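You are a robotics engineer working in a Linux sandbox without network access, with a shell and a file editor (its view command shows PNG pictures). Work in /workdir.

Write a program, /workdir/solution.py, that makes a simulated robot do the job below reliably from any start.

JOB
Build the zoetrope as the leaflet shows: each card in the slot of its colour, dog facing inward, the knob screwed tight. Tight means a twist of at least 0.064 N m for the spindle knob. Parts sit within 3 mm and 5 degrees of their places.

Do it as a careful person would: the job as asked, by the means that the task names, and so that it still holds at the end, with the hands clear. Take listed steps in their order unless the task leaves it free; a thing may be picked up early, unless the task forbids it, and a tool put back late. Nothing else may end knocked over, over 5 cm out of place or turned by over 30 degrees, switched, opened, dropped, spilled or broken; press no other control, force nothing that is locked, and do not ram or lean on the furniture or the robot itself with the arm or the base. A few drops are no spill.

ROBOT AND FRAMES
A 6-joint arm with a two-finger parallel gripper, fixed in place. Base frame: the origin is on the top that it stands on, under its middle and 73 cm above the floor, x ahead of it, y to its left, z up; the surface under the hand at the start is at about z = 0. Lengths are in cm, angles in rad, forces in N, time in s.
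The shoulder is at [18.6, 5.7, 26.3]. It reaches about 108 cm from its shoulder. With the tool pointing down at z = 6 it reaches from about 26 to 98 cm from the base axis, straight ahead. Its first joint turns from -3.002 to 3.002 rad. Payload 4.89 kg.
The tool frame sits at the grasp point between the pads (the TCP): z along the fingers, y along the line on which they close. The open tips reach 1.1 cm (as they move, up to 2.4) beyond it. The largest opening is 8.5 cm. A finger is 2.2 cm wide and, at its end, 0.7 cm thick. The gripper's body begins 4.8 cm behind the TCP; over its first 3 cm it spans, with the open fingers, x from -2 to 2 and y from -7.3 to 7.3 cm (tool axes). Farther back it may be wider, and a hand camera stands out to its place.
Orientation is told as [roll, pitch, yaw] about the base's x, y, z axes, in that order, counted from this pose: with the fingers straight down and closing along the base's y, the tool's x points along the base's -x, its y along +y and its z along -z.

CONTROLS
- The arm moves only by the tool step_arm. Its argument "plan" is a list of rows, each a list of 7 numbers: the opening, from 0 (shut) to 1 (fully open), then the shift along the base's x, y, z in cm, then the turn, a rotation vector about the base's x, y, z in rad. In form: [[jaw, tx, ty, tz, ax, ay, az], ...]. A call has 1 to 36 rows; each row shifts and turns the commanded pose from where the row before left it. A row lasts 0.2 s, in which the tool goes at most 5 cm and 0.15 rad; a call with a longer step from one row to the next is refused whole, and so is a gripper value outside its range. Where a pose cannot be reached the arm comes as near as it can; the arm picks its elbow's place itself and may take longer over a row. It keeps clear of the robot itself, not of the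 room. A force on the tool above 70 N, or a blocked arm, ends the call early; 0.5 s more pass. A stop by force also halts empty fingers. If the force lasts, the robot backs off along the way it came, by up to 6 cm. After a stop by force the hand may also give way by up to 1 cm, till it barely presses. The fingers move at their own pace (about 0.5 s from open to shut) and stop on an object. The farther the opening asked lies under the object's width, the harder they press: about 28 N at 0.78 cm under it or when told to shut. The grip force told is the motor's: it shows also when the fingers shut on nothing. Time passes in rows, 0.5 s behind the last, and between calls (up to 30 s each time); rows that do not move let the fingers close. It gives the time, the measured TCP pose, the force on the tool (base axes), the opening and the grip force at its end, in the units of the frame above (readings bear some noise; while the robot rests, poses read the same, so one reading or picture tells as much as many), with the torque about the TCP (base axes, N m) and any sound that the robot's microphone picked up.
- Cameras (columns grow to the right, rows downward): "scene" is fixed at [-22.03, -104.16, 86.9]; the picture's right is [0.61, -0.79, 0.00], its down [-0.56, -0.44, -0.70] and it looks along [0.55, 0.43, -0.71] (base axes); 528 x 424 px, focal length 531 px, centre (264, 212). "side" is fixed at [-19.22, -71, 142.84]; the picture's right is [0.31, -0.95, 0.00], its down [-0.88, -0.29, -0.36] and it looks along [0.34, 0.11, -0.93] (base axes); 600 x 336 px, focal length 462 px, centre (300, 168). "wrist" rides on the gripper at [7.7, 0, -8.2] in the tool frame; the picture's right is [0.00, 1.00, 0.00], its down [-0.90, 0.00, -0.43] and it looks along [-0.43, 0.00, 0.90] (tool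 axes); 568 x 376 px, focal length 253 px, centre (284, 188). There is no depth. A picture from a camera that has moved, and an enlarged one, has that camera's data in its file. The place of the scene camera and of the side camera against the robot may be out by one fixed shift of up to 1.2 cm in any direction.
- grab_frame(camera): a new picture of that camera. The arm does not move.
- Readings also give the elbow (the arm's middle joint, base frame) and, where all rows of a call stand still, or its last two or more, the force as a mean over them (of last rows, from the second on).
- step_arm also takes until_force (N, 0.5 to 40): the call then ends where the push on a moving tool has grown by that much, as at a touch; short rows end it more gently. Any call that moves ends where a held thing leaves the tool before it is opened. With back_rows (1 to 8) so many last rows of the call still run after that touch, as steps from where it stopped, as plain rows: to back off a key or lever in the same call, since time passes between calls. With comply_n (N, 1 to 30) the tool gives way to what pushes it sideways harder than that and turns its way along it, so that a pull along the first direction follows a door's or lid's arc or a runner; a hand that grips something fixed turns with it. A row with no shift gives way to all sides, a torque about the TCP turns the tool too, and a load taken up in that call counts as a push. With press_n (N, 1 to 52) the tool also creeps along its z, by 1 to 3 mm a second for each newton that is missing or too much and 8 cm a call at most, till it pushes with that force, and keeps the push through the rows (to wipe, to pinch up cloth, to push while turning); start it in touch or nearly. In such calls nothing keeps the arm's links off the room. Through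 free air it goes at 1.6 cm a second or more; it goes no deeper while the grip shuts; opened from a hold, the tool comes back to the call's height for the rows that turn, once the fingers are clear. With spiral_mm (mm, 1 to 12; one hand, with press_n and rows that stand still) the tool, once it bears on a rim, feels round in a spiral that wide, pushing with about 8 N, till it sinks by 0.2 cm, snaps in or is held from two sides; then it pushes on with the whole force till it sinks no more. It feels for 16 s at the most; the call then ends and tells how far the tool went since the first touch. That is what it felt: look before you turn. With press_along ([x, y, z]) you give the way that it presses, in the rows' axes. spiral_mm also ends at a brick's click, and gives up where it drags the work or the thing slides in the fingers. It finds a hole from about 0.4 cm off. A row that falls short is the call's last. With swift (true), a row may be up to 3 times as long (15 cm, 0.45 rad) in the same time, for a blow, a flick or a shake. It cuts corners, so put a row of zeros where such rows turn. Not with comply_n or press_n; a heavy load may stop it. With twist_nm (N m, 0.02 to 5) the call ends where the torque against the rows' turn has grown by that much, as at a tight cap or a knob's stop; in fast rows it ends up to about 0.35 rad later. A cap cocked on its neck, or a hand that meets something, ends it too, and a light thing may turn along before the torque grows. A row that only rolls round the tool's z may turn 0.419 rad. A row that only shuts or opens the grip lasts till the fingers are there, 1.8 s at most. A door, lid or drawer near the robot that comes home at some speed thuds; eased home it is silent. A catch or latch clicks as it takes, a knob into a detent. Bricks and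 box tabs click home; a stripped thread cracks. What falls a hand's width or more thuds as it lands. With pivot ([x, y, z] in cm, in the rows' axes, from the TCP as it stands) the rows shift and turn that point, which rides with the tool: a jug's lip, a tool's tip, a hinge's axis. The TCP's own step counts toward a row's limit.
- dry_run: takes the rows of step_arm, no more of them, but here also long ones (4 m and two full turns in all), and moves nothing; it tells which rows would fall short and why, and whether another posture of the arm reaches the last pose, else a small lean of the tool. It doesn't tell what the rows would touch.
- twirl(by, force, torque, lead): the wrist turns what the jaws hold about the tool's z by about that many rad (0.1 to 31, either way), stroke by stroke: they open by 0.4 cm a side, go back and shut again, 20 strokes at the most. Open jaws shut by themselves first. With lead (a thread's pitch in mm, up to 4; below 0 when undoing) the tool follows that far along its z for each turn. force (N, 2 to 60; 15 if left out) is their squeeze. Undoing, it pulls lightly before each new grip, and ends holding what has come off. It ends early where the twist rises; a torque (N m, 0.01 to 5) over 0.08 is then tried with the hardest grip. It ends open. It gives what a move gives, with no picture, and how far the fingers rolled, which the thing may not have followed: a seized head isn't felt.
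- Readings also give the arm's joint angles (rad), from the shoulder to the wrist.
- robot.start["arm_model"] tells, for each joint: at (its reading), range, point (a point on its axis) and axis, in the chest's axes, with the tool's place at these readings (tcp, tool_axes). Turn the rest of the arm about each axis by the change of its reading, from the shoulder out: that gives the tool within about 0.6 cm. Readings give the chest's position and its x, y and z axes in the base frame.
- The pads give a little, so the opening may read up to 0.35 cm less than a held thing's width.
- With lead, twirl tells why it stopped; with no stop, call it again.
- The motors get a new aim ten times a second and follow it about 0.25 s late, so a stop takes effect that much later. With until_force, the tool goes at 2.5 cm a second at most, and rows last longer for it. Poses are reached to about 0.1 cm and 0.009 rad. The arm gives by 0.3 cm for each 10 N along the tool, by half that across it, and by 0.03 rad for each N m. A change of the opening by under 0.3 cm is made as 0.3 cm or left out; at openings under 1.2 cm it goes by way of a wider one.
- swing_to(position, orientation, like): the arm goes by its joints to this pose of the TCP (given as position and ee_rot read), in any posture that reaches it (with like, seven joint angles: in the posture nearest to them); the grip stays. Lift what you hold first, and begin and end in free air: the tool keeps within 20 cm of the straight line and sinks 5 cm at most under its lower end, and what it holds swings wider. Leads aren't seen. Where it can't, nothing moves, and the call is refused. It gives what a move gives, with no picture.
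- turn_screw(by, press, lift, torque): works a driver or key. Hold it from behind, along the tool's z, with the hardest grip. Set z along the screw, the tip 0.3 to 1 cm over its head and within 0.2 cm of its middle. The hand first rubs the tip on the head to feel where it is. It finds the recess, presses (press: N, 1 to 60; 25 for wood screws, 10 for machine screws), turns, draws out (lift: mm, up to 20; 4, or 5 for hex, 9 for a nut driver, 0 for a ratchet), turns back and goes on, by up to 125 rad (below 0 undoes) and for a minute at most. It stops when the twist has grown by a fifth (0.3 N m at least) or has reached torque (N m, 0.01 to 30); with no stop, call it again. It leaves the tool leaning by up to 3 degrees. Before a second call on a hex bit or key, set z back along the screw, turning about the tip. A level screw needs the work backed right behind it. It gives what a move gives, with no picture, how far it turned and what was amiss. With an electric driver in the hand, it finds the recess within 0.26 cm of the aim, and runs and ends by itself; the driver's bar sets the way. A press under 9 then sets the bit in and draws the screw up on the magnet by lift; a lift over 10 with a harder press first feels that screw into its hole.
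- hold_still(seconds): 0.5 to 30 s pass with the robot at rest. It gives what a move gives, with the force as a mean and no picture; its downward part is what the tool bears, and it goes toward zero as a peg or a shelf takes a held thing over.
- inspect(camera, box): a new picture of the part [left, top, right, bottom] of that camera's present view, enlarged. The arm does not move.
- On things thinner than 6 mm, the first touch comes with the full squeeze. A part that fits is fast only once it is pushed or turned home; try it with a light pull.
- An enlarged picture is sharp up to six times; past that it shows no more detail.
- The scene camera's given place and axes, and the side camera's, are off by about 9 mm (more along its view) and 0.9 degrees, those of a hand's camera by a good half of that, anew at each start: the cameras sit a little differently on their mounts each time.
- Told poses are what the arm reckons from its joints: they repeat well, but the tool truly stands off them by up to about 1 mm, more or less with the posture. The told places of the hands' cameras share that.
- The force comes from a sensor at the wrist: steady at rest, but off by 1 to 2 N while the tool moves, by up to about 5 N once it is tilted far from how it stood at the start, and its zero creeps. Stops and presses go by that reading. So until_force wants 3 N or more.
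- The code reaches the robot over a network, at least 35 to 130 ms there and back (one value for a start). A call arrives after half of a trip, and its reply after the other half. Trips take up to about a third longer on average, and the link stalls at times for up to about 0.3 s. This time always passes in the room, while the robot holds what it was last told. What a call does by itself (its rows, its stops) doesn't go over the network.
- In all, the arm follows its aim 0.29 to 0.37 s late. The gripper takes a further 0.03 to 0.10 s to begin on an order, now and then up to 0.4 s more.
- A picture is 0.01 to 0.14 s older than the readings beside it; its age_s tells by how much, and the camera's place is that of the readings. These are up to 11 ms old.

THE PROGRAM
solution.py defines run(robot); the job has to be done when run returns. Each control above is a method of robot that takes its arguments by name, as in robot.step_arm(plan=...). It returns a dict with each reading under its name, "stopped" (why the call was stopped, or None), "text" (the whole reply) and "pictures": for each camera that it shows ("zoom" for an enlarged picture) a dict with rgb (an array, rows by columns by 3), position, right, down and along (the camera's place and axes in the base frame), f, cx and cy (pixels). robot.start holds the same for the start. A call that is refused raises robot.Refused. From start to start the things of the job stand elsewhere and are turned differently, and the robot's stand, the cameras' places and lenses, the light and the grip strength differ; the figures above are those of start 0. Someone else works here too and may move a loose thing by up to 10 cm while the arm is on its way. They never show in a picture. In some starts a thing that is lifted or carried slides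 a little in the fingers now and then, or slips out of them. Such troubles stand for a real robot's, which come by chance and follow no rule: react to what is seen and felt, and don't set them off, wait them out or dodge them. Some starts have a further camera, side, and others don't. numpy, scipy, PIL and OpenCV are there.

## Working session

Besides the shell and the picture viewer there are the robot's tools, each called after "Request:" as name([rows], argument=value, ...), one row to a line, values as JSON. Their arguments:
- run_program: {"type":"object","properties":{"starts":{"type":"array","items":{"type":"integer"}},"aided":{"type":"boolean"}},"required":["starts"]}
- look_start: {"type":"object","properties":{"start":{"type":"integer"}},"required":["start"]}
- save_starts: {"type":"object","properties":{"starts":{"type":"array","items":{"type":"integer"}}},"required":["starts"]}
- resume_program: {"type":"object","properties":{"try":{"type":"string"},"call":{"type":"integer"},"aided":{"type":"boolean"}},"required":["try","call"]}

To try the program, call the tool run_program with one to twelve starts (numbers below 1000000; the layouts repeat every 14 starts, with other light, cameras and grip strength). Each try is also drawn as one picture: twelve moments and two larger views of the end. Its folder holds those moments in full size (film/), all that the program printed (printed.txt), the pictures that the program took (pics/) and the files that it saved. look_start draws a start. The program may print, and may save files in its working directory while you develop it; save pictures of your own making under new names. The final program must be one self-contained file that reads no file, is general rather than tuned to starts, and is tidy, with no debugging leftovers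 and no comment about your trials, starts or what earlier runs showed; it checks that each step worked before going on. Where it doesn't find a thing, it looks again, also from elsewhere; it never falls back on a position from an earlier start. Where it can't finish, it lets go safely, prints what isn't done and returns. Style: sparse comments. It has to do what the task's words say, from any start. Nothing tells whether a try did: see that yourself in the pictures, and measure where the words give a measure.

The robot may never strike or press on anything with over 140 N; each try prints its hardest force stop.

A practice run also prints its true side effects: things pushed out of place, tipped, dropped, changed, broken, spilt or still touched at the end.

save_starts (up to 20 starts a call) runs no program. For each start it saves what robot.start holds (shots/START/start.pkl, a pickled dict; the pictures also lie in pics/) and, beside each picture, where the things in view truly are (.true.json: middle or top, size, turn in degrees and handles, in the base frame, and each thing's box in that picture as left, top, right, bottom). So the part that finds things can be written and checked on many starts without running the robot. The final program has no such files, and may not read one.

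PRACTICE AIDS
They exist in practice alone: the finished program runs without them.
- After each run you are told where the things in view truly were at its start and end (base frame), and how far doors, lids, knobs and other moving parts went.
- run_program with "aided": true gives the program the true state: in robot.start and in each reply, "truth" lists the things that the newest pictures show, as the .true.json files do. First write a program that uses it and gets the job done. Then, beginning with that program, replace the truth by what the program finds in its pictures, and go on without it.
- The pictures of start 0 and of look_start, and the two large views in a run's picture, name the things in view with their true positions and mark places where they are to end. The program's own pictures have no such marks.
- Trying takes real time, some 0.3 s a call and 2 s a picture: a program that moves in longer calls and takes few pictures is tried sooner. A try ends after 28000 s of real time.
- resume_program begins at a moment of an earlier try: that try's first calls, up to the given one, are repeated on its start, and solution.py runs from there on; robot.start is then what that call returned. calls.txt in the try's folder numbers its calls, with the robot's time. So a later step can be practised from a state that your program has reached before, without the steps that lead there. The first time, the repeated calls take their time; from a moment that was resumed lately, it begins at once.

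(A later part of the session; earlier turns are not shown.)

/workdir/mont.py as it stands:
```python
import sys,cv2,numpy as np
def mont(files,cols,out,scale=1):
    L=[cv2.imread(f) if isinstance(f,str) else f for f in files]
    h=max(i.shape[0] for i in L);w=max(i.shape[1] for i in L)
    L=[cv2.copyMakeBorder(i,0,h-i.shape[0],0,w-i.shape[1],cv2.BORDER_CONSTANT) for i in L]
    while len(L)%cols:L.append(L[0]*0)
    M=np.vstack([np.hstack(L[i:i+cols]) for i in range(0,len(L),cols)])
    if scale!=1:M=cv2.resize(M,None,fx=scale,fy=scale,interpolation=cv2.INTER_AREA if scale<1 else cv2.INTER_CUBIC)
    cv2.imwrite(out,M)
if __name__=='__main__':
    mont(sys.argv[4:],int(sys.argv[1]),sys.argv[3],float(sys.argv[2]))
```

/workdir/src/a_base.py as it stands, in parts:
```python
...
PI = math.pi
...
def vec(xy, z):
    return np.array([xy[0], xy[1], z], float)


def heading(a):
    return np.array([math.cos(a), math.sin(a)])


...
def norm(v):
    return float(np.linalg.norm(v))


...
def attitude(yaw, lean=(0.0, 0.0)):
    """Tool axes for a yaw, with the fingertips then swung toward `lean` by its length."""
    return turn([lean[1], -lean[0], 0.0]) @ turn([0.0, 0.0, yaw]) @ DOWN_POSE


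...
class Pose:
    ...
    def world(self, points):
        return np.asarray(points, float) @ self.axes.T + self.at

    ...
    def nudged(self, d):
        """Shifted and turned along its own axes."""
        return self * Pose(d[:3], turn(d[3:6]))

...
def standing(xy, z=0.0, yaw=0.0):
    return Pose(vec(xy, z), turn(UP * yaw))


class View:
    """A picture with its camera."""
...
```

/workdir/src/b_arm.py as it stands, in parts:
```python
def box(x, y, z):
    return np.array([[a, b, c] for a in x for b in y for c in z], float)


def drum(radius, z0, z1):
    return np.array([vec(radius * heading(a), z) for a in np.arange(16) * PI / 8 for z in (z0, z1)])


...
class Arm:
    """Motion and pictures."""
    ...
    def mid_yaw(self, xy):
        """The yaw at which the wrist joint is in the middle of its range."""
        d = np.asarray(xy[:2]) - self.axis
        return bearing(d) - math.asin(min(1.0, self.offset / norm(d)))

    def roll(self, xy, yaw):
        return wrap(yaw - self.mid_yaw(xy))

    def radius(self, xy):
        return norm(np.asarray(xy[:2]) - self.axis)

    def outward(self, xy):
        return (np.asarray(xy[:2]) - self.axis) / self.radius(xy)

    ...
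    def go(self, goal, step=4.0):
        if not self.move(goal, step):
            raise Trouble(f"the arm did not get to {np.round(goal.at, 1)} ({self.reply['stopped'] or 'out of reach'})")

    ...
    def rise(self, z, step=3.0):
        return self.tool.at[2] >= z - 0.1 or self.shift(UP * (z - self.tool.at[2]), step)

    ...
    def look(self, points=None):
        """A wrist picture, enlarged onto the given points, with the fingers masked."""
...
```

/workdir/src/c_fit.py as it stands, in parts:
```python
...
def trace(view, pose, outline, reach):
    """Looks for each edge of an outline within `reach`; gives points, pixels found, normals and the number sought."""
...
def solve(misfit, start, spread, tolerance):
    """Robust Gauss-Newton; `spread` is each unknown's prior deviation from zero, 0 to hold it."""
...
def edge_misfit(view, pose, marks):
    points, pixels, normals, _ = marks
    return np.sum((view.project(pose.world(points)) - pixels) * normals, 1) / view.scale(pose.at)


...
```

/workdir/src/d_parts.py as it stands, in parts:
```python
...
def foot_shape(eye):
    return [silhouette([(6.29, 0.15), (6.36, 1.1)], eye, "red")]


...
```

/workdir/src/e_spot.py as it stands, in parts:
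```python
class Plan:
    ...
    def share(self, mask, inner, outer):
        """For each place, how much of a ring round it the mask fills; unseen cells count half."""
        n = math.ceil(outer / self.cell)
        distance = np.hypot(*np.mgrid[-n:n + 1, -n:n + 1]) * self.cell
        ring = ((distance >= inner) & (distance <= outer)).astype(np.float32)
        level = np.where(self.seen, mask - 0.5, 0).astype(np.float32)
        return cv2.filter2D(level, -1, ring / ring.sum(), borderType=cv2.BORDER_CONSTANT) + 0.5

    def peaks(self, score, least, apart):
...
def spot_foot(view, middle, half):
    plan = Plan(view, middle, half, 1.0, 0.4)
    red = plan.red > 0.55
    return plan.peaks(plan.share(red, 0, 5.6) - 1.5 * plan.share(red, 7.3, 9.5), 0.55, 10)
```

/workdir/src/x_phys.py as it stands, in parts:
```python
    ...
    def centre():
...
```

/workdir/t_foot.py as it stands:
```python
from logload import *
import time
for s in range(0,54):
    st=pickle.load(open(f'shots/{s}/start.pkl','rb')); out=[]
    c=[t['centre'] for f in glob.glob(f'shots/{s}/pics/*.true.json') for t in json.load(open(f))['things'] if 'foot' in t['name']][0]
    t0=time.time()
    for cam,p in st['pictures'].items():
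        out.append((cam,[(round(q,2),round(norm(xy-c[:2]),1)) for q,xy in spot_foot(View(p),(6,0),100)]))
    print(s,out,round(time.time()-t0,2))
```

```bash
cd /workdir && python - <<'EOF'
import re
s=open('src/e_spot.py').read()
s=s.replace("""    red = plan.red > 0.55
    return plan.peaks(plan.share(red, 0, 5.6) - 1.5 * plan.share(red, 7.3, 9.5), 0.55, 10)""","""    red = plan.red > np.maximum(cv2.blur(plan.red, (70, 70)) + 0.4, 0.5)
    return plan.peaks(plan.share(red, 0, 5.6) - 1.5 * plan.share(red, 7.3, 9.5), 0.55, 10)""")
open('src/e_spot.py','w').write(s)
EOF
python t_foot.py | awk '{print}' | python -c "
import sys,ast
for l in sys.stdin:
    s,rest=l.split(' ',1); out=ast.literal_eval(rest[:rest.rindex(']')+1])
    good=[(c,q) for c,L in out for q,d in L if d<6]; bad=[(c,q) for c,L in out for q,d in L if d>=6]
    if bad or min([q for c,q in good if c=='scene'] or [0])<.93: print(s,good,'BAD',bad)
"
cat > src/x_data.py <<'EOF'

import pickle
LOG=[]
def run(robot):
    try: main(robot)
    finally: pickle.dump(LOG,open('log.pkl','wb'))
def main(robot):
    np.set_printoptions(precision=2,suppress=True)
    a=Arm(robot)
    T={}
    class Spy:
        def __getattr__(s,n):
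            f=getattr(robot,n)
            def g(**k):
                r=f(**k)
                for t in r.get('truth',[]):
                    L=T.setdefault(t['name'],[])
                    L[:]=[u for u in L if norm(np.subtract(u['centre'],t['centre']))>1]+[t]
                s.last=r
                return r
            return g
    spy=a.robot=Spy()
    def keep(tag,v,**k):
        if v.tool: k['w']=a.width
        LOG.append((tag,dict(rgb=v.rgb,f=v.f,cx=v.centre[0]+.5,cy=v.centre[1]+.5,position=v.eye.at,right=v.eye.axes[:,0],down=v.eye.axes[:,1],along=v.eye.axes[:,2]),v.tool and (v.tool.at,v.tool.axes),dict(k,truth=spy.last.get('truth'))))
    def P(xy,z,yaw,lean=(0,0)): return Pose(vec(xy,z),attitude(yaw,lean))
    q,xy=max((c for p in robot.start['pictures'].values() for c in spot_foot(View(p),a.axis,100)),key=lambda c:c[0])
    a.rise(36); m=a.mid_yaw(xy); a.go(P(xy,36,m))
    q,xy=spot_foot(a.look(),xy,15)[0]
    foot=standing(xy); views=[]
    for dy,z in ((0,26),(1.4,12),(2.8,26),(2.8,12),(0,12),(-1.4,26),(-2.8,12),(-1.4,12)):
        a.go(P(foot.at[:2]+heading(m+dy)*2,z,m+dy)); views.append(a.look(foot.world(drum(8,0,1))))
    x=np.zeros(9); m0=a.mount
    def fp(x):
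        p=foot.nudged([*x[6:8],0,0,0,0]); return Pose(p.at,p.axes@np.diag([1+x[8],1+x[8],1]))
    for reach in (1.2,.6,.3,.15,.1):
        p=fp(x); marks=[trace(v,p,foot_shape(v.eye.at-p.at),reach) for v in views]
        def mis(x):
            for v in views: v.eye=v.tool*m0.nudged(x[:6])
            return np.concatenate([edge_misfit(v,fp(x),k) for v,k in zip(views,marks)])
        x=solve(mis,x,[.5]*3+[.01]*3+[2,2,.005],max(reach/3,.02)); r=mis(x)
    a.mount=m0.nudged(x[:6]); foot=standing(fp(x).at); print('cal',x*10,np.median(abs(r)),foot.at)
    for dy in (-2.35,-.8,.8,2.35):
        a.go(P(foot.at,34,m+dy)); keep('survey',a.look())
    for c in robot.start['pictures']:
        if c!='wrist': keep(c,View(spy.grab_frame(camera=c)['pictures'][c]))
    def near(xy):
        xy=np.array(xy[:2]); return a.axis+a.outward(xy)*np.clip(a.radius(xy),32,86)
    for name in ('bearing collar','spindle knob','nylon washer','rim ring','slotted turntable'):
        if name not in T: print('never seen',name); continue
        c=min((t['centre'] for t in T[name]),key=lambda c:norm(c[:2]-foot.at[:2]))
        xy=near(c); yaw=a.mid_yaw(xy)+(0 if name!='rim ring' else 2.8)
        a.go(P(xy,26,yaw)); a.go(P(xy,22,yaw)); keep(name,a.look()); a.rise(26)
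    cards=sorted(T['picture card'],key=lambda t:a.radius(t['centre']))
    print(len(cards))
    for i,t in enumerate(cards):
        c=standing(t['centre'],1.6,math.radians(t['yaw']))
        yaw=c.yaw if abs(a.roll(c.at,c.yaw))<PI/2 else c.yaw+PI
        try:
            if i in (0,3,4,7):
                xy=near(c.at[:2]+c.axes[:2,1]*4); a.go(P(xy,24,yaw)); keep('rack',a.look())
            if i in (1,2,5,6):
                a.opening=4
                for s in (-3.5,3.5):
                    a.go(P(near(c.at[:2]+c.axes[:2,1]*s),16,yaw)); keep('card',a.look(c.world(box((-4,4),(-1.5,1.5),(2,7.8)))),card=t)
                a.opening=8.52
        except Trouble as e: print(e)
    a.rise(30)
    LOG[0][3]['all']=T
EOF
cat src/a_base.py src/b_arm.py src/c_fit.py src/d_parts.py src/e_spot.py src/x_data.py > solution.py
```

```text
0 [('scene', 1.0), ('wrist', 0.8), ('side', 1.0)] BAD [('scene', 0.62), ('wrist', 0.9)]
1 [('scene', 0.98), ('wrist', 0.62), ('side', 0.99)] BAD [('scene', 0.66)]
3 [('scene', 0.86), ('wrist', 0.79), ('side', 0.98)] BAD []
5 [('scene', 1.0), ('wrist', 0.86), ('side', 0.99)] BAD [('scene', 0.56)]
6 [('scene', 1.0), ('wrist', 0.92), ('side', 0.99)] BAD [('wrist', 0.62)]
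8 [('scene', 1.0), ('wrist', 0.64), ('side', 0.72)] BAD [('wrist', 0.94)]
15 [('scene', 0.97), ('side', 0.99)] BAD [('scene', 0.64), ('wrist', 0.8)]
17 [('scene', 1.0), ('side', 0.98)] BAD [('scene', 0.63), ('wrist', 0.89)]
22 [('scene', 1.0), ('side', 0.99)] BAD [('wrist', 0.95)]
24 [('scene', 0.96), ('wrist', 0.99), ('side', 1.0)] BAD [('scene', 0.61), ('wrist', 0.96)]
28 [('scene', 1.0), ('wrist', 0.99), ('side', 0.96)] BAD [('scene', 0.68), ('wrist', 0.96)]
30 [('scene', 1.0), ('wrist', 0.99), ('side', 0.99)] BAD [('wrist', 0.82)]
33 [('scene', 1.0), ('wrist', 1.0), ('side', 0.99)] BAD [('scene', 0.63), ('wrist', 0.67)]
36 [('scene', 1.0), ('side', 0.99)] BAD [('wrist', 0.84)]
37 [('scene', 1.0), ('side', 0.99)] BAD [('scene', 0.64), ('wrist', 0.75)]
39 [('scene', 1.0), ('side', 0.98)] BAD [('scene', 0.57)]
46 [('scene', 1.0), ('wrist', 0.88), ('side', 0.99)] BAD [('wrist', 0.59)]
48 [('scene', 1.0), ('wrist', 1.0), ('side', 0.94)] BAD [('scene', 0.59)]
50 [('scene', 0.99), ('side', 0.96)] BAD [('wrist', 0.93)]
51 [('scene', 0.9), ('side', 0.99)] BAD [('wrist', 0.67)]
```

Request:
run_program(starts=[14,15,16,17,18,19,20], aided=true)

```text
start 14: the program ran to its end; ended at 100 s after 74 calls; force stops 0; side effects: none; picture: runs/013_start14/film.png
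truly, at the start (base frame, cm): zoetrope foot middle [30.5, -55.3, 4.1], turned 112.0 degrees; picture card middle [34.9, -38.5, 5.5], turned -89.0 degrees; picture card middle [39.6, -68.7, 5.5], turned -90.0 degrees; picture card middle [39.7, -30.4, 5.5], turned -89.0 degrees; picture card middle [44.6, -76.7, 5.5], turned -90.0 degrees; picture card middle [34.7, -30.5, 5.5], turned -89.0 degrees; picture card middle [44.6, -68.7, 5.5], turned -90.0 degrees; picture card middle [39.6, -76.7, 5.5], turned -90.0 degrees; picture card middle [39.9, -38.4, 5.5], turned -89.0 degrees; slotted turntable middle [37.5, -93.0, 1.4], turned 8.0 degrees; rim ring middle [33.5, -13.5, 0.7], turned 114.0 degrees; bearing collar middle [17.6, -33.8, 0.9], turned -31.0 degrees; nylon washer middle [24.6, -74.5, 2.3], turned 55.0 degrees; nylon washer middle [21.4, -79.1, 2.3], turned 55.0 degrees; spindle knob middle [42.9, -60.7, 1.2], turned -108.0 degrees; peg block middle [23.0, -76.8, 1.3], turned -125.0 degrees
truly, at the end (base frame, cm): zoetrope foot middle [30.5, -55.3, 4.1], turned 112.0 degrees; picture card middle [34.9, -38.5, 5.5], turned -89.0 degrees; picture card middle [39.6, -68.7, 5.5], turned -90.0 degrees; picture card middle [39.7, -30.4, 5.5], turned -89.0 degrees; picture card middle [44.6, -76.7, 5.5], turned -90.0 degrees; picture card middle [34.7, -30.5, 5.5], turned -89.0 degrees; picture card middle [44.6, -68.7, 5.5], turned -90.0 degrees; picture card middle [39.6, -76.7, 5.5], turned -90.0 degrees; picture card middle [39.9, -38.4, 5.5], turned -89.0 degrees; slotted turntable middle [37.5, -93.0, 1.4], turned 8.0 degrees; rim ring middle [33.5, -13.5, 0.7], turned 114.0 degrees; bearing collar middle [17.6, -33.8, 0.9], turned -31.0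 degrees; nylon washer middle [24.6, -74.5, 2.3], turned 55.0 degrees; nylon washer middle [21.4, -79.1, 2.3], turned 55.0 degrees; spindle knob middle [42.9, -60.7, 1.2], turned -108.0 degrees; leaflet middle [58.1, -58.7, 13.3], turned -91.0 degrees
cal [-1.81 -1.02 -0.94 -0.    0.08 -0.07 -0.88  8.96  0.01] 0.01396867237297851 [ 30.51 -55.3    0.  ]
8

start 15: the program ran to its end; ended at 107 s after 74 calls; force stops 0; side effects: none; picture: runs/013_start15/film.png
truly, at the start (base frame, cm): zoetrope foot middle [29.4, -48.2, 4.1], turned -11.0 degrees; picture card middle [24.7, -33.7, 5.5], turned -78.0 degrees; picture card middle [29.5, -64.4, 5.5], turned -77.0 degrees; picture card middle [27.9, -24.9, 5.5], turned -78.0 degrees; picture card middle [36.2, -71.1, 5.5], turned -77.0 degrees; picture card middle [23.0, -25.9, 5.5], turned -78.0 degrees; picture card middle [34.4, -63.3, 5.5], turned -77.0 degrees; picture card middle [31.3, -72.2, 5.5], turned -77.0 degrees; picture card middle [29.6, -32.7, 5.5], turned -78.0 degrees; slotted turntable middle [43.7, -89.9, 1.4], turned -118.0 degrees; rim ring middle [28.8, -7.1, 0.7], turned 178.0 degrees; bearing collar middle [45.5, -57.6, 0.9], turned -47.0 degrees; nylon washer middle [18.6, -66.2, 2.3], turned 102.0 degrees; nylon washer middle [19.7, -71.7, 2.3], turned 102.0 degrees; spindle knob middle [15.2, -59.5, 1.2], turned -63.0 degrees; leaflet middle [59.5, -51.0, 13.3], turned -91.0 degrees
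truly, at the end (base frame, cm): zoetrope foot middle [29.4, -48.2, 4.1], turned -11.0 degrees; picture card middle [24.7, -33.7, 5.5], turned -78.0 degrees; picture card middle [29.5, -64.4, 5.5], turned -77.0 degrees; picture card middle [27.9, -24.9, 5.5], turned -78.0 degrees; picture card middle [36.2, -71.1, 5.5], turned -77.0 degrees; picture card middle [23.0, -25.9, 5.5], turned -78.0 degrees; picture card middle [34.4, -63.3, 5.5], turned -77.0 degrees; picture card middle [31.3, -72.2, 5.5], turned -77.0 degrees; picture card middle [29.6, -32.7, 5.5], turned -78.0 degrees; slotted turntable middle [43.7, -89.9, 1.4], turned -118.0 degrees; rim ring middle [28.8, -7.1, 0.7], turned 178.0 degrees; bearing collar middle [45.5, -57.6, 0.9], turned -47.0 degrees; nylon washer middle [18.6, -66.2, 2.3], turned 102.0 degrees; nylon washer middle [19.7, -71.7, 2.3], turned 102.0 degrees; spindle knob middle [15.2, -59.5, 1.2], turned -63.0 degrees; card rack middle [32.9, -67.7, 1.5], turned -77.0 degrees
cal [-6.1  -0.35 -2.83  0.   -0.03 -0.06 -7.78  7.88  0.01] 0.011746183399483735 [ 29.42 -48.23   0.  ]
8

start 16: the program ran to its end; ended at 101 s after 75 calls; force stops 0; side effects: none; picture: runs/013_start16/film.png
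truly, at the start (base frame, cm): zoetrope foot middle [51.8, -19.1, 4.1], turned -39.0 degrees; picture card middle [49.6, -0.8, 5.5], turned -59.0 degrees; picture card middle [68.0, -24.5, 5.5], turned -39.0 degrees; picture card middle [49.8, 8.6, 5.5], turned -59.0 degrees; picture card middle [77.4, -25.7, 5.5], turned -39.0 degrees; picture card middle [45.5, 6.1, 5.5], turned -59.0 degrees; picture card middle [71.1, -20.6, 5.5], turned -39.0 degrees; picture card middle [74.2, -29.6, 5.5], turned -39.0 degrees; picture card middle [53.9, 1.8, 5.5], turned -59.0 degrees; slotted turntable middle [90.3, -39.2, 1.4], turned 166.0 degrees; rim ring middle [29.2, 17.0, 0.7], turned 136.0 degrees; bearing collar middle [57.4, -5.3, 0.9], turned -129.0 degrees; nylon washer middle [44.4, -35.2, 2.3], turned 154.0 degrees; nylon washer middle [49.4, -37.6, 2.3], turned 154.0 degrees; spindle knob middle [63.8, -13.0, 1.2], turned 37.0 degrees; peg block middle [46.9, -36.4, 1.3], turned -26.0 degrees
truly, at the end (base frame, cm): zoetrope foot middle [51.8, -19.1, 4.1], turned -39.0 degrees; picture card middle [49.6, -0.8, 5.5], turned -59.0 degrees; picture card middle [68.0, -24.5, 5.5], turned -39.0 degrees; picture card middle [49.8, 8.6, 5.5], turned -59.0 degrees; picture card middle [77.4, -25.7, 5.5], turned -39.0 degrees; picture card middle [45.5, 6.1, 5.5], turned -59.0 degrees; picture card middle [71.1, -20.6, 5.5], turned -39.0 degrees; picture card middle [74.2, -29.6, 5.5], turned -39.0 degrees; picture card middle [53.9, 1.8, 5.5], turned -59.0 degrees; slotted turntable middle [90.3, -39.2, 1.4], turned 166.0 degrees; rim ring middle [29.2, 17.0, 0.7], turned 136.0 degrees; bearing collar middle [57.4, -5.3, 0.9], turned -129.0 degrees; nylon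 washer middle [44.4, -35.2, 2.3], turned 154.0 degrees; nylon washer middle [49.4, -37.6, 2.3], turned 154.0 degrees; spindle knob middle [63.8, -13.0, 1.2], turned 37.0 degrees; card rack middle [72.7, -25.1, 1.5], turned -39.0 degrees
cal [ 3.96  7.05 -2.18 -0.    0.09 -0.05 11.82  6.78  0.02] 0.009605155149269878 [ 51.79 -19.12   0.  ]
8

start 17: the program ran to its end; ended at 105 s after 74 calls; force stops 0; side effects: none; picture: runs/013_start17/film.png
truly, at the start (base frame, cm): zoetrope foot middle [12.8, -57.1, 4.1], turned 100.0 degrees; picture card middle [32.7, -44.8, 5.5], turned -97.0 degrees; picture card middle [32.0, -72.7, 5.5], turned -77.0 degrees; picture card middle [38.6, -37.4, 5.5], turned -97.0 degrees; picture card middle [38.7, -79.3, 5.5], turned -77.0 degrees; picture card middle [33.6, -36.8, 5.5], turned -97.0 degrees; picture card middle [36.9, -71.6, 5.5], turned -77.0 degrees; picture card middle [33.8, -80.5, 5.5], turned -77.0 degrees; picture card middle [37.7, -45.4, 5.5], turned -97.0 degrees; slotted turntable middle [15.7, -91.9, 1.4], turned 37.0 degrees; rim ring middle [42.8, -17.2, 0.7], turned 55.0 degrees; bearing collar middle [32.7, -58.7, 0.9], turned -113.0 degrees; nylon washer middle [21.3, -69.5, 2.3], turned 75.0 degrees; nylon washer middle [19.8, -74.9, 2.3], turned 75.0 degrees; spindle knob middle [25.0, -38.0, 1.2], turned -55.0 degrees; leaflet middle [55.9, -52.4, 13.3], turned -85.0 degrees
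truly, at the end (base frame, cm): zoetrope foot middle [12.8, -57.1, 4.1], turned 100.0 degrees; picture card middle [32.7, -44.8, 5.5], turned -97.0 degrees; picture card middle [32.0, -72.7, 5.5], turned -77.0 degrees; picture card middle [38.6, -37.4, 5.5], turned -97.0 degrees; picture card middle [38.7, -79.3, 5.5], turned -77.0 degrees; picture card middle [33.6, -36.8, 5.5], turned -97.0 degrees; picture card middle [36.9, -71.6, 5.5], turned -77.0 degrees; picture card middle [33.8, -80.5, 5.5], turned -77.0 degrees; picture card middle [37.7, -45.4, 5.5], turned -97.0 degrees; slotted turntable middle [15.7, -91.9, 1.4], turned 37.0 degrees; rim ring middle [42.8, -17.2, 0.7], turned 55.0 degrees; bearing collar middle [32.7, -58.7, 0.9], turned -113.0 degrees; nylon washer middle [21.3, -69.5, 2.3], turned 75.0 degrees; nylon washer middle [19.8, -74.9, 2.3], turned 75.0 degrees; spindle knob middle [25.0, -38.0, 1.2], turned -55.0 degrees; card rack middle [35.3, -76.0, 1.5], turned -77.0 degrees
cal [-3.02  6.98 -7.22 -0.01  0.05  0.06  2.63 -1.5   0.  ] 0.007451029152404668 [ 12.85 -57.16   0.  ]
8

start 18: the program ran to its end; ended at 109 s after 76 calls; force stops 0; side effects: none; picture: runs/013_start18/film.png
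truly, at the start (base frame, cm): zoetrope foot middle [56.7, -14.7, 4.1], turned -78.0 degrees; picture card middle [40.8, -1.5, 5.5], turned -21.0 degrees; picture card middle [71.3, -23.8, 5.5], turned -29.0 degrees; picture card middle [35.0, 6.0, 5.5], turned -21.0 degrees; picture card middle [80.7, -23.3, 5.5], turned -29.0 degrees; picture card middle [33.3, 1.3, 5.5], turned -21.0 degrees; picture card middle [73.7, -19.4, 5.5], turned -29.0 degrees; picture card middle [78.3, -27.7, 5.5], turned -29.0 degrees; picture card middle [42.5, 3.2, 5.5], turned -21.0 degrees; slotted turntable middle [89.4, -44.3, 1.4], turned -74.0 degrees; rim ring middle [23.7, 15.5, 0.7], turned 52.0 degrees; bearing collar middle [71.9, -11.2, 0.9], turned -49.0 degrees; nylon washer middle [56.8, -37.2, 2.3], turned 135.0 degrees; nylon washer middle [60.8, -41.1, 2.3], turned 135.0 degrees; spindle knob middle [50.0, 10.5, 1.2], turned 114.0 degrees; peg block middle [58.8, -39.2, 1.3], turned -45.0 degrees
truly, at the end (base frame, cm): zoetrope foot middle [49.5, -8.4, 4.1], turned -77.0 degrees; picture card middle [40.8, -1.5, 5.5], turned -21.0 degrees; picture card middle [71.3, -23.8, 5.5], turned -29.0 degrees; picture card middle [35.0, 6.0, 5.5], turned -21.0 degrees; picture card middle [80.7, -23.3, 5.5], turned -29.0 degrees; picture card middle [33.3, 1.3, 5.5], turned -21.0 degrees; picture card middle [73.7, -19.4, 5.5], turned -29.0 degrees; picture card middle [78.3, -27.7, 5.5], turned -29.0 degrees; picture card middle [42.5, 3.2, 5.5], turned -21.0 degrees; slotted turntable middle [89.4, -44.3, 1.4], turned -74.0 degrees; rim ring middle [23.7, 15.5, 0.7], turned 52.0 degrees; bearing collar middle [71.9, -11.2, 0.9], turned -49.0 degrees; nylon washer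 middle [56.8, -37.2, 2.3], turned 135.0 degrees; nylon washer middle [60.8, -41.1, 2.3], turned 135.0 degrees; spindle knob middle [50.0, 10.5, 1.2], turned 114.0 degrees; card rack middle [76.0, -23.5, 1.5], turned -29.0 degrees
cal [-2.24 -0.82  2.33 -0.04 -0.01  0.01  4.69  3.56 -0.02] 0.013945444130150836 [ 56.69 -15.84   0.  ]
8

start 19: the program ran to its end; ended at 100 s after 74 calls; force stops 0; side effects: none; picture: runs/013_start19/film.png
truly, at the start (base frame, cm): zoetrope foot middle [16.0, -54.8, 4.1], turned -55.0 degrees; picture card middle [29.3, -42.8, 5.5], turned -93.0 degrees; picture card middle [29.9, -70.2, 5.5], turned -93.0 degrees; picture card middle [34.7, -35.1, 5.5], turned -93.0 degrees; picture card middle [34.5, -78.4, 5.5], turned -93.0 degrees; picture card middle [29.7, -34.8, 5.5], turned -93.0 degrees; picture card middle [34.8, -70.4, 5.5], turned -93.0 degrees; picture card middle [29.5, -78.2, 5.5], turned -93.0 degrees; picture card middle [34.3, -43.1, 5.5], turned -93.0 degrees; slotted turntable middle [14.7, -96.6, 1.4], turned -53.0 degrees; rim ring middle [31.8, -17.6, 0.7], turned -143.0 degrees; bearing collar middle [31.0, -62.7, 0.9], turned 107.0 degrees; nylon washer middle [21.4, -72.4, 2.3], turned 93.0 degrees; nylon washer middle [21.7, -78.0, 2.3], turned 93.0 degrees; spindle knob middle [31.7, -53.6, 1.2], turned -14.0 degrees; peg block middle [21.5, -75.2, 1.3], turned -87.0 degrees
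truly, at the end (base frame, cm): zoetrope foot middle [16.0, -54.8, 4.1], turned -55.0 degrees; picture card middle [29.3, -42.8, 5.5], turned -93.0 degrees; picture card middle [29.9, -70.2, 5.5], turned -93.0 degrees; picture card middle [34.7, -35.1, 5.5], turned -93.0 degrees; picture card middle [34.5, -78.4, 5.5], turned -93.0 degrees; picture card middle [29.7, -34.8, 5.5], turned -93.0 degrees; picture card middle [34.8, -70.4, 5.5], turned -93.0 degrees; picture card middle [29.5, -78.2, 5.5], turned -93.0 degrees; picture card middle [34.3, -43.1, 5.5], turned -93.0 degrees; slotted turntable middle [14.7, -96.6, 1.4], turned -53.0 degrees; rim ring middle [31.8, -17.6, 0.7], turned -143.0 degrees; bearing collar middle [31.0, -62.7, 0.9], turned 107.0 degrees; nylon washer middle [21.4, -72.4, 2.3], turned 93.0 degrees; nylon washer middle [21.7, -78.0, 2.3], turned 93.0 degrees; spindle knob middle [31.7, -53.6, 1.2], turned -14.0 degrees; leaflet middle [52.0, -62.8, 13.3], turned -87.0 degrees
cal [-1.53 -0.64 -3.03 -0.08 -0.    0.    1.83  2.26  0.02] 0.006698564707714174 [ 15.97 -54.78   0.  ]
8

start 20: the program ran to its end; ended at 101 s after 74 calls; force stops 0; side effects: none; picture: runs/013_start20/film.png
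truly, at the start (base frame, cm): zoetrope foot middle [31.0, -61.9, 4.1], turned -16.0 degrees; picture card middle [25.0, -40.2, 5.5], turned -106.0 degrees; picture card middle [34.4, -76.5, 5.5], turned -94.0 degrees; picture card middle [32.1, -34.0, 5.5], turned -106.0 degrees; picture card middle [38.9, -84.8, 5.5], turned -94.0 degrees; picture card middle [27.3, -32.6, 5.5], turned -106.0 degrees; picture card middle [39.4, -76.8, 5.5], turned -94.0 degrees; picture card middle [33.9, -84.5, 5.5], turned -94.0 degrees; picture card middle [29.8, -41.6, 5.5], turned -106.0 degrees; slotted turntable middle [16.8, -96.1, 1.4], turned 114.0 degrees; rim ring middle [45.2, -24.9, 0.7], turned -87.0 degrees; bearing collar middle [16.1, -57.8, 0.9], turned -48.0 degrees; nylon washer middle [15.8, -73.8, 2.3], turned 96.0 degrees; nylon washer middle [16.4, -79.4, 2.3], turned 96.0 degrees; spindle knob middle [11.1, -50.8, 1.2], turned 149.0 degrees; card rack middle [28.5, -37.1, 1.5], turned -106.0 degrees
truly, at the end (base frame, cm): zoetrope foot middle [31.0, -61.9, 4.1], turned -16.0 degrees; picture card middle [25.0, -40.2, 5.5], turned -106.0 degrees; picture card middle [34.4, -76.5, 5.5], turned -94.0 degrees; picture card middle [32.1, -34.0, 5.5], turned -106.0 degrees; picture card middle [38.9, -84.8, 5.5], turned -94.0 degrees; picture card middle [27.3, -32.6, 5.5], turned -106.0 degrees; picture card middle [39.4, -76.8, 5.5], turned -94.0 degrees; picture card middle [33.9, -84.5, 5.5], turned -94.0 degrees; picture card middle [29.8, -41.6, 5.5], turned -106.0 degrees; slotted turntable middle [16.8, -96.1, 1.4], turned 114.0 degrees; rim ring middle [45.2, -24.9, 0.7], turned -87.0 degrees; nylon washer middle [15.8, -73.8, 2.3], turned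 96.0 degrees; nylon washer middle [16.4, -79.4, 2.3], turned 96.0 degrees; leaflet middle [54.1, -69.8, 13.3], turned -86.0 degrees; card rack middle [36.7, -80.7, 1.5], turned -94.0 degrees; peg block middle [16.1, -76.6, 1.3], turned -84.0 degrees
cal [ 6.52  5.82 -1.26  0.03  0.   -0.02 11.83  3.25  0.04] 0.00978940528358481 [ 30.98 -61.88   0.  ]
8
```

Request:
run_program(starts=[21,22,23,24,25,26,27], aided=true)

```text
start 21: the program ran to its end; ended at 105 s after 74 calls; force stops 0; side effects: none; picture: runs/014_start21/film.png
truly, at the start (base frame, cm): zoetrope foot middle [57.0, -30.3, 4.1], turned 54.0 degrees; picture card middle [54.7, -13.7, 5.5], turned -46.0 degrees; picture card middle [76.4, -33.3, 5.5], turned -43.0 degrees; picture card middle [52.7, -4.5, 5.5], turned -46.0 degrees; picture card middle [85.6, -35.1, 5.5], turned -43.0 degrees; picture card middle [49.2, -8.0, 5.5], turned -46.0 degrees; picture card middle [79.8, -29.6, 5.5], turned -43.0 degrees; picture card middle [82.2, -38.7, 5.5], turned -43.0 degrees; picture card middle [58.3, -10.2, 5.5], turned -46.0 degrees; slotted turntable middle [92.6, -53.9, 1.4], turned -22.0 degrees; rim ring middle [43.9, 16.7, 0.7], turned 167.0 degrees; bearing collar middle [47.7, -15.3, 0.9], turned -8.0 degrees; nylon washer middle [64.9, -39.7, 2.3], turned 116.0 degrees; nylon washer middle [67.4, -44.7, 2.3], turned 116.0 degrees; spindle knob middle [32.6, -14.2, 1.2], turned 13.0 degrees
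truly, at the end (base frame, cm): zoetrope foot middle [57.0, -30.3, 4.1], turned 54.0 degrees; picture card middle [54.7, -13.7, 5.5], turned -46.0 degrees; picture card middle [76.4, -33.3, 5.5], turned -43.0 degrees; picture card middle [52.7, -4.5, 5.5], turned -46.0 degrees; picture card middle [85.6, -35.1, 5.5], turned -43.0 degrees; picture card middle [49.2, -8.0, 5.5], turned -46.0 degrees; picture card middle [79.8, -29.6, 5.5], turned -43.0 degrees; picture card middle [82.2, -38.7, 5.5], turned -43.0 degrees; picture card middle [58.3, -10.2, 5.5], turned -46.0 degrees; slotted turntable middle [92.6, -53.9, 1.4], turned -22.0 degrees; rim ring middle [43.9, 16.7, 0.7], turned 167.0 degrees; bearing collar middle [47.7, -15.3, 0.9], turned -8.0 degrees; nylon washer middle [64.9, -39.7, 2.3], turned 116.0 degrees; nylon washer middle [67.4, -44.7, 2.3], turned 116.0 degrees; spindle knob middle [32.6, -14.2, 1.2], turned 13.0 degrees; card rack middle [81.0, -34.2, 1.5], turned -43.0 degrees
cal [ 2.11  5.42  2.34 -0.    0.05  0.01 11.47  3.46  0.01] 0.007929191856120081 [ 56.96 -30.26   0.  ]
8

start 22: the program crashed; ended at 47 s after 30 calls; force stops 0; side effects: none; picture: runs/014_start22/film.png
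truly, at the start (base frame, cm): zoetrope foot middle [11.7, -62.2, 4.1], turned -109.0 degrees; picture card middle [29.5, -45.3, 5.5], turned -92.0 degrees; picture card middle [32.4, -73.0, 5.5], turned -122.0 degrees; picture card middle [34.8, -37.5, 5.5], turned -92.0 degrees; picture card middle [32.5, -82.4, 5.5], turned -122.0 degrees; picture card middle [29.8, -37.3, 5.5], turned -92.0 degrees; picture card middle [36.7, -75.6, 5.5], turned -122.0 degrees; picture card middle [28.2, -79.8, 5.5], turned -122.0 degrees; picture card middle [34.5, -45.5, 5.5], turned -92.0 degrees; slotted turntable middle [22.8, -99.3, 1.4], turned -124.0 degrees; rim ring middle [36.5, -19.6, 0.7], turned 9.0 degrees; bearing collar middle [3.9, -41.8, 0.9], turned 28.0 degrees; nylon washer middle [11.8, -77.7, 2.3], turned 85.0 degrees; nylon washer middle [11.3, -83.3, 2.3], turned 85.0 degrees; spindle knob middle [23.6, -61.1, 1.2], turned 88.0 degrees; leaflet middle [52.8, -54.9, 13.3], turned -94.0 degrees
truly, at the end (base frame, cm): zoetrope foot middle [11.7, -62.2, 4.1], turned -109.0 degrees; picture card middle [29.5, -45.3, 5.5], turned -92.0 degrees; picture card middle [32.4, -73.0, 5.5], turned -122.0 degrees; picture card middle [34.8, -37.5, 5.5], turned -92.0 degrees; picture card middle [32.5, -82.4, 5.5], turned -122.0 degrees; picture card middle [29.8, -37.3, 5.5], turned -92.0 degrees; picture card middle [36.7, -75.6, 5.5], turned -122.0 degrees; picture card middle [28.2, -79.8, 5.5], turned -122.0 degrees; picture card middle [34.5, -45.5, 5.5], turned -92.0 degrees; slotted turntable middle [22.8, -99.3, 1.4], turned -124.0 degrees; rim ring middle [36.5, -19.6, 0.7], turned 9.0 degrees; bearing collar middle [3.9, -41.8, 0.9], turned 28.0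 degrees; nylon washer middle [11.8, -77.7, 2.3], turned 85.0 degrees; nylon washer middle [11.3, -83.3, 2.3], turned 85.0 degrees; spindle knob middle [23.6, -61.1, 1.2], turned 88.0 degrees; card rack middle [32.1, -41.4, 1.5], turned -92.0 degrees
cal [ 3.58 -5.31 -1.47 -0.03  0.06  0.12 14.67  8.11  0.01] 0.010399708123458582 [ 11.68 -62.19   0.  ]
Traceback (most recent call last):
  File "solution.py", line 560, in run
    try: main(robot)
         ~~~~^^^^^^^
  File "solution.py", line 608, in main
    a.go(P(xy,26,yaw)); a.go(P(xy,22,yaw)); keep(name,a.look()); a.rise(26)
    ~~~~^^^^^^^^^^^^^^
  File "solution.py", line 238, in go
    raise Trouble(f"the arm did not get to {np.round(goal.at, 1)} ({self.reply['stopped'] or 'out of reach'})")
<run_path>.Trouble: the arm did not get to [  3.9 -41.8  26. ] (out of reach)

start 23: the program ran to its end; ended at 99 s after 74 calls; force stops 0; side effects: none; picture: runs/014_start23/film.png
truly, at the start (base frame, cm): zoetrope foot middle [18.7, -50.2, 4.1], turned 157.0 degrees; picture card middle [24.3, -33.6, 5.5], turned -91.0 degrees; picture card middle [33.0, -65.3, 5.5], turned -92.0 degrees; picture card middle [29.4, -25.8, 5.5], turned -91.0 degrees; picture card middle [37.8, -73.4, 5.5], turned -92.0 degrees; picture card middle [24.4, -25.6, 5.5], turned -91.0 degrees; picture card middle [38.0, -65.4, 5.5], turned -92.0 degrees; picture card middle [32.8, -73.3, 5.5], turned -92.0 degrees; picture card middle [29.3, -33.8, 5.5], turned -91.0 degrees; slotted turntable middle [10.5, -91.0, 1.4], turned 47.0 degrees; rim ring middle [10.8, -29.1, 0.7], turned 3.0 degrees; bearing collar middle [21.5, -64.3, 0.9], turned 163.0 degrees; nylon washer middle [13.4, -62.7, 2.3], turned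 95.0 degrees; nylon washer middle [13.9, -68.2, 2.3], turned 95.0 degrees; spindle knob middle [37.4, -24.8, 1.2], turned -60.0 degrees; peg block middle [13.6, -65.4, 1.3], turned -85.0 degrees
truly, at the end (base frame, cm): zoetrope foot middle [18.7, -50.2, 4.1], turned 157.0 degrees; picture card middle [33.0, -65.3, 5.5], turned -92.0 degrees; picture card middle [37.8, -73.4, 5.5], turned -92.0 degrees; picture card middle [38.0, -65.4, 5.5], turned -92.0 degrees; picture card middle [32.8, -73.3, 5.5], turned -92.0 degrees; slotted turntable middle [10.5, -91.0, 1.4], turned 47.0 degrees; rim ring middle [10.8, -29.1, 0.7], turned 3.0 degrees; bearing collar middle [21.5, -64.3, 0.9], turned 163.0 degrees; nylon washer middle [13.4, -62.7, 2.3], turned 95.0 degrees; nylon washer middle [13.9, -68.2, 2.3], turned 95.0 degrees; spindle knob middle [37.4, -24.8, 1.2], turned -60.0 degrees; card rack middle [35.4, -69.4, 1.5], turned -92.0 degrees; leaflet middle [53.3, -42.8, 13.3], turned -94.0 degrees; peg block middle [13.6, -65.4, 1.3], turned -85.0 degrees
cal [-2.76  2.27 -4.72 -0.05 -0.12 -0.02 -7.32  3.47  0.04] 0.010648525349206649 [ 18.66 -50.25   0.  ]
8

start 24: the program ran to its end; ended at 105 s after 74 calls; force stops 0; side effects: none; picture: runs/014_start24/film.png
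truly, at the start (base frame, cm): zoetrope foot middle [35.8, -44.2, 4.1], turned 175.0 degrees; picture card middle [29.5, -31.7, 5.5], turned -90.0 degrees; picture card middle [34.8, -62.1, 5.5], turned -120.0 degrees; picture card middle [34.5, -23.8, 5.5], turned -90.0 degrees; picture card middle [35.2, -71.5, 5.5], turned -120.0 degrees; picture card middle [29.5, -23.7, 5.5], turned -90.0 degrees; picture card middle [39.2, -64.6, 5.5], turned -120.0 degrees; picture card middle [30.9, -69.0, 5.5], turned -120.0 degrees; picture card middle [34.5, -31.8, 5.5], turned -90.0 degrees; slotted turntable middle [36.6, -88.9, 1.4], turned 113.0 degrees; rim ring middle [48.6, -16.9, 0.7], turned 87.0 degrees; bearing collar middle [23.2, -27.0, 0.9], turned 13.0 degrees; nylon washer middle [21.0, -62.8, 2.3], turned 92.0 degrees; nylon washer middle [21.2, -68.4, 2.3], turned 92.0 degrees; spindle knob middle [19.3, -47.2, 1.2], turned -45.0 degrees; card rack middle [32.0, -27.7, 1.5], turned -90.0 degrees
truly, at the end (base frame, cm): zoetrope foot middle [35.8, -44.2, 4.1], turned 175.0 degrees; picture card middle [29.5, -31.7, 5.5], turned -90.0 degrees; picture card middle [34.8, -62.1, 5.5], turned -120.0 degrees; picture card middle [34.5, -23.8, 5.5], turned -90.0 degrees; picture card middle [35.2, -71.5, 5.5], turned -120.0 degrees; picture card middle [29.5, -23.7, 5.5], turned -90.0 degrees; picture card middle [39.2, -64.6, 5.5], turned -120.0 degrees; picture card middle [30.9, -69.0, 5.5], turned -120.0 degrees; picture card middle [34.5, -31.8, 5.5], turned -90.0 degrees; slotted turntable middle [36.6, -88.9, 1.4], turned 113.0 degrees; rim ring middle [48.6, -16.9, 0.7], turned 87.0 degrees; bearing collar middle [23.2, -27.0, 0.9], turned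 13.0 degrees; nylon washer middle [21.0, -62.8, 2.3], turned 92.0 degrees; nylon washer middle [21.2, -68.4, 2.3], turned 92.0 degrees; spindle knob middle [19.3, -47.2, 1.2], turned -45.0 degrees; card rack middle [35.0, -66.8, 1.5], turned -120.0 degrees
cal [ 2.3  -0.91 -3.75 -0.05 -0.04 -0.    3.48  4.2   0.01] 0.008481550729137692 [ 35.75 -44.19   0.  ]
8

start 25: the program ran to its end; ended at 101 s after 74 calls; force stops 0; side effects: none; picture: runs/014_start25/film.png
truly, at the start (base frame, cm): zoetrope foot middle [16.3, -49.6, 4.1], turned 99.0 degrees; picture card middle [37.2, -47.6, 5.5], turned -94.0 degrees; picture card middle [36.4, -69.8, 5.5], turned -97.0 degrees; picture card middle [42.7, -39.9, 5.5], turned -94.0 degrees; picture card middle [40.5, -78.4, 5.5], turned -97.0 degrees; picture card middle [37.7, -39.6, 5.5], turned -94.0 degrees; picture card middle [41.4, -70.4, 5.5], turned -97.0 degrees; picture card middle [35.5, -77.8, 5.5], turned -97.0 degrees; picture card middle [42.2, -47.9, 5.5], turned -94.0 degrees; slotted turntable middle [20.8, -98.5, 1.4], turned -175.0 degrees; rim ring middle [51.6, -21.9, 0.7], turned -132.0 degrees; bearing collar middle [23.2, -64.0, 0.9], turned -110.0 degrees; nylon washer middle [10.5, -72.1, 2.3], turned 85.0 degrees; nylon washer middle [10.0, -77.7, 2.3], turned 85.0 degrees; spindle knob middle [27.5, -37.4, 1.2], turned -151.0 degrees; peg block middle [10.2, -74.9, 1.3], turned -95.0 degrees
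truly, at the end (base frame, cm): zoetrope foot middle [16.3, -49.6, 4.1], turned 99.0 degrees; picture card middle [37.2, -47.6, 5.5], turned -94.0 degrees; picture card middle [36.4, -69.8, 5.5], turned -97.0 degrees; picture card middle [42.7, -39.9, 5.5], turned -94.0 degrees; picture card middle [40.5, -78.4, 5.5], turned -97.0 degrees; picture card middle [37.7, -39.6, 5.5], turned -94.0 degrees; picture card middle [41.4, -70.4, 5.5], turned -97.0 degrees; picture card middle [35.5, -77.8, 5.5], turned -97.0 degrees; picture card middle [42.2, -47.9, 5.5], turned -94.0 degrees; slotted turntable middle [20.8, -98.5, 1.4], turned -175.0 degrees; rim ring middle [51.6, -21.9, 0.7], turned -132.0 degrees; bearing collar middle [23.2, -64.0, 0.9], turned -110.0 degrees; nylon washer middle [10.5, -72.1, 2.3], turned 85.0 degrees; nylon washer middle [10.0, -77.7, 2.3], turned 85.0 degrees; spindle knob middle [27.5, -37.4, 1.2], turned -151.0 degrees; card rack middle [38.4, -74.1, 1.5], turned -97.0 degrees
cal [ 2.37 -6.53  1.51  0.01 -0.17 -0.03 -3.05 14.41  0.01] 0.00904653678392848 [ 16.32 -49.56   0.  ]
8

start 26: the program ran to its end; ended at 102 s after 73 calls; force stops 0; side effects: none; picture: runs/014_start26/film.png
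truly, at the start (base frame, cm): zoetrope foot middle [50.8, -31.4, 4.1], turned -49.0 degrees; picture card middle [44.1, -14.5, 5.5], turned -14.0 degrees; picture card middle [67.8, -25.0, 5.5], turned -50.0 degrees; picture card middle [37.6, -7.7, 5.5], turned -14.0 degrees; picture card middle [76.8, -27.8, 5.5], turned -50.0 degrees; picture card middle [36.3, -12.5, 5.5], turned -14.0 degrees; picture card middle [71.7, -21.7, 5.5], turned -50.0 degrees; picture card middle [73.0, -31.1, 5.5], turned -50.0 degrees; picture card middle [45.3, -9.7, 5.5], turned -14.0 degrees; slotted turntable middle [94.5, -46.1, 1.4], turned 64.0 degrees; rim ring middle [25.9, 7.9, 0.7], turned -79.0 degrees; bearing collar middle [34.9, -26.9, 0.9], turned -1.0 degrees; nylon washer middle [65.4, -38.7, 2.3], turned 127.0 degrees; nylon washer middle [68.8, -43.1, 2.3], turned 127.0 degrees; spindle knob middle [50.9, -5.3, 1.2], turned 123.0 degrees
truly, at the end (base frame, cm): zoetrope foot middle [50.8, -31.4, 4.1], turned -49.0 degrees; picture card middle [44.1, -14.5, 5.5], turned -14.0 degrees; picture card middle [67.8, -25.0, 5.5], turned -50.0 degrees; picture card middle [37.6, -7.7, 5.5], turned -14.0 degrees; picture card middle [76.8, -27.8, 5.5], turned -50.0 degrees; picture card middle [36.3, -12.5, 5.5], turned -14.0 degrees; picture card middle [71.7, -21.7, 5.5], turned -50.0 degrees; picture card middle [73.0, -31.1, 5.5], turned -50.0 degrees; picture card middle [45.3, -9.7, 5.5], turned -14.0 degrees; slotted turntable middle [94.5, -46.1, 1.4], turned 64.0 degrees; rim ring middle [25.9, 7.9, 0.7], turned -79.0 degrees; bearing collar middle [34.9, -26.9, 0.9], turned -1.0 degrees; nylon washer middle [65.4, -38.7, 2.3], turned 127.0 degrees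; nylon washer middle [68.8, -43.1, 2.3], turned 127.0 degrees; spindle knob middle [50.9, -5.3, 1.2], turned 123.0 degrees; leaflet middle [80.5, -6.9, 13.3], turned -43.0 degrees
cal [-0.13  3.36 -4.83  0.07  0.05 -0.02  1.81  7.87  0.02] 0.012067032292919652 [ 50.79 -31.41   0.  ]
8

start 27: the program ran to its end; ended at 103 s after 74 calls; force stops 0; side effects: none; picture: runs/014_start27/film.png
truly, at the start (base frame, cm): zoetrope foot middle [64.4, -28.7, 4.1], turned -179.0 degrees; picture card middle [59.7, -10.0, 5.5], turned -50.0 degrees; picture card middle [80.8, -33.6, 5.5], turned -51.0 degrees; picture card middle [58.4, -0.6, 5.5], turned -50.0 degrees; picture card middle [89.7, -36.7, 5.5], turned -51.0 degrees; picture card middle [54.6, -3.8, 5.5], turned -50.0 degrees; picture card middle [84.7, -30.5, 5.5], turned -51.0 degrees; picture card middle [85.8, -39.8, 5.5], turned -51.0 degrees; picture card middle [63.5, -6.8, 5.5], turned -50.0 degrees; slotted turntable middle [96.4, -51.4, 1.4], turned -137.0 degrees; rim ring middle [44.0, 10.4, 0.7], turned -41.0 degrees; bearing collar middle [57.5, -18.8, 0.9], turned -140.0 degrees; nylon washer middle [71.3, -44.1, 2.3], turned 105.0 degrees; nylon washer middle [72.7, -49.5, 2.3], turned 105.0 degrees; spindle knob middle [74.1, -17.4, 1.2], turned 41.0 degrees; card rack middle [59.1, -5.3, 1.5], turned -50.0 degrees
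truly, at the end (base frame, cm): zoetrope foot middle [64.4, -28.7, 4.1], turned -179.0 degrees; picture card middle [59.7, -10.0, 5.5], turned -50.0 degrees; picture card middle [80.8, -33.6, 5.5], turned -51.0 degrees; picture card middle [58.4, -0.6, 5.5], turned -50.0 degrees; picture card middle [89.7, -36.7, 5.5], turned -51.0 degrees; picture card middle [54.6, -3.8, 5.5], turned -50.0 degrees; picture card middle [84.7, -30.5, 5.5], turned -51.0 degrees; picture card middle [85.8, -39.8, 5.5], turned -51.0 degrees; picture card middle [63.5, -6.8, 5.5], turned -50.0 degrees; slotted turntable middle [96.4, -51.4, 1.4], turned -137.0 degrees; rim ring middle [44.0, 10.4, 0.7], turned -41.0 degrees; bearing collar middle [57.5, -18.8, 0.9], turned -140.0 degrees; nylon washer middle [71.3, -44.1, 2.3], turned 105.0 degrees; nylon washer middle [72.7, -49.5, 2.3], turned 105.0 degrees; spindle knob middle [74.1, -17.4, 1.2], turned 41.0 degrees; card rack middle [85.3, -35.1, 1.5], turned -51.0 degrees
cal [ 0.39 -6.04 -0.87 -0.01 -0.02 -0.08 -5.31  9.85  0.01] 0.010561729224702363 [ 64.47 -28.81   0.  ]
8
```

```bash
cd /workdir && ls runs | tail -15; ls runs/013_start18/pics/*.png | head -14; head -24 runs/013_start18/calls.txt | tr '\n' ';'; python mont.py 4 0.6 pics/m.png $(ls runs/013_start18/pics/*.png | sed -n 4,15p)
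```

```text
010_start4
013_start14
013_start15
013_start16
013_start17
013_start18
013_start19
013_start20
014_start21
014_start22
014_start23
014_start24
014_start25
014_start26
014_start27
runs/013_start18/pics/000_scene.png
runs/013_start18/pics/000_side.png
runs/013_start18/pics/000_wrist.png
runs/013_start18/pics/003_wrist.png
runs/013_start18/pics/006_zoom.png
runs/013_start18/pics/008_zoom.png
runs/013_start18/pics/011_zoom.png
runs/013_start18/pics/013_zoom.png
runs/013_start18/pics/016_zoom.png
runs/013_start18/pics/018_zoom.png
runs/013_start18/pics/021_zoom.png
runs/013_start18/pics/023_zoom.png
runs/013_start18/pics/026_wrist.png
runs/013_start18/pics/028_wrist.png
1 1.5 s step_arm;2 3.8 s step_arm;3 3.9 s grab_frame;4 5.5 s step_arm;5 5.6 s inspect;6 8.7 s step_arm;7 8.8 s inspect;8 12.0 s step_arm;9 12.1 s inspect;10 13.8 s step_arm;11 13.9 s inspect;12 19.1 s step_arm;13 19.2 s inspect;14 22.4 s step_arm;15 22.5 s inspect;16 25.7 s step_arm;17 25.8 s inspect;18 28.9 s step_arm;19 29.0 s inspect;20 31.7 s step_arm;21 31.8 s grab_frame;22 35.2 s step_arm;23 35.3 s grab_frame;24 38.6 s step_arm;
```

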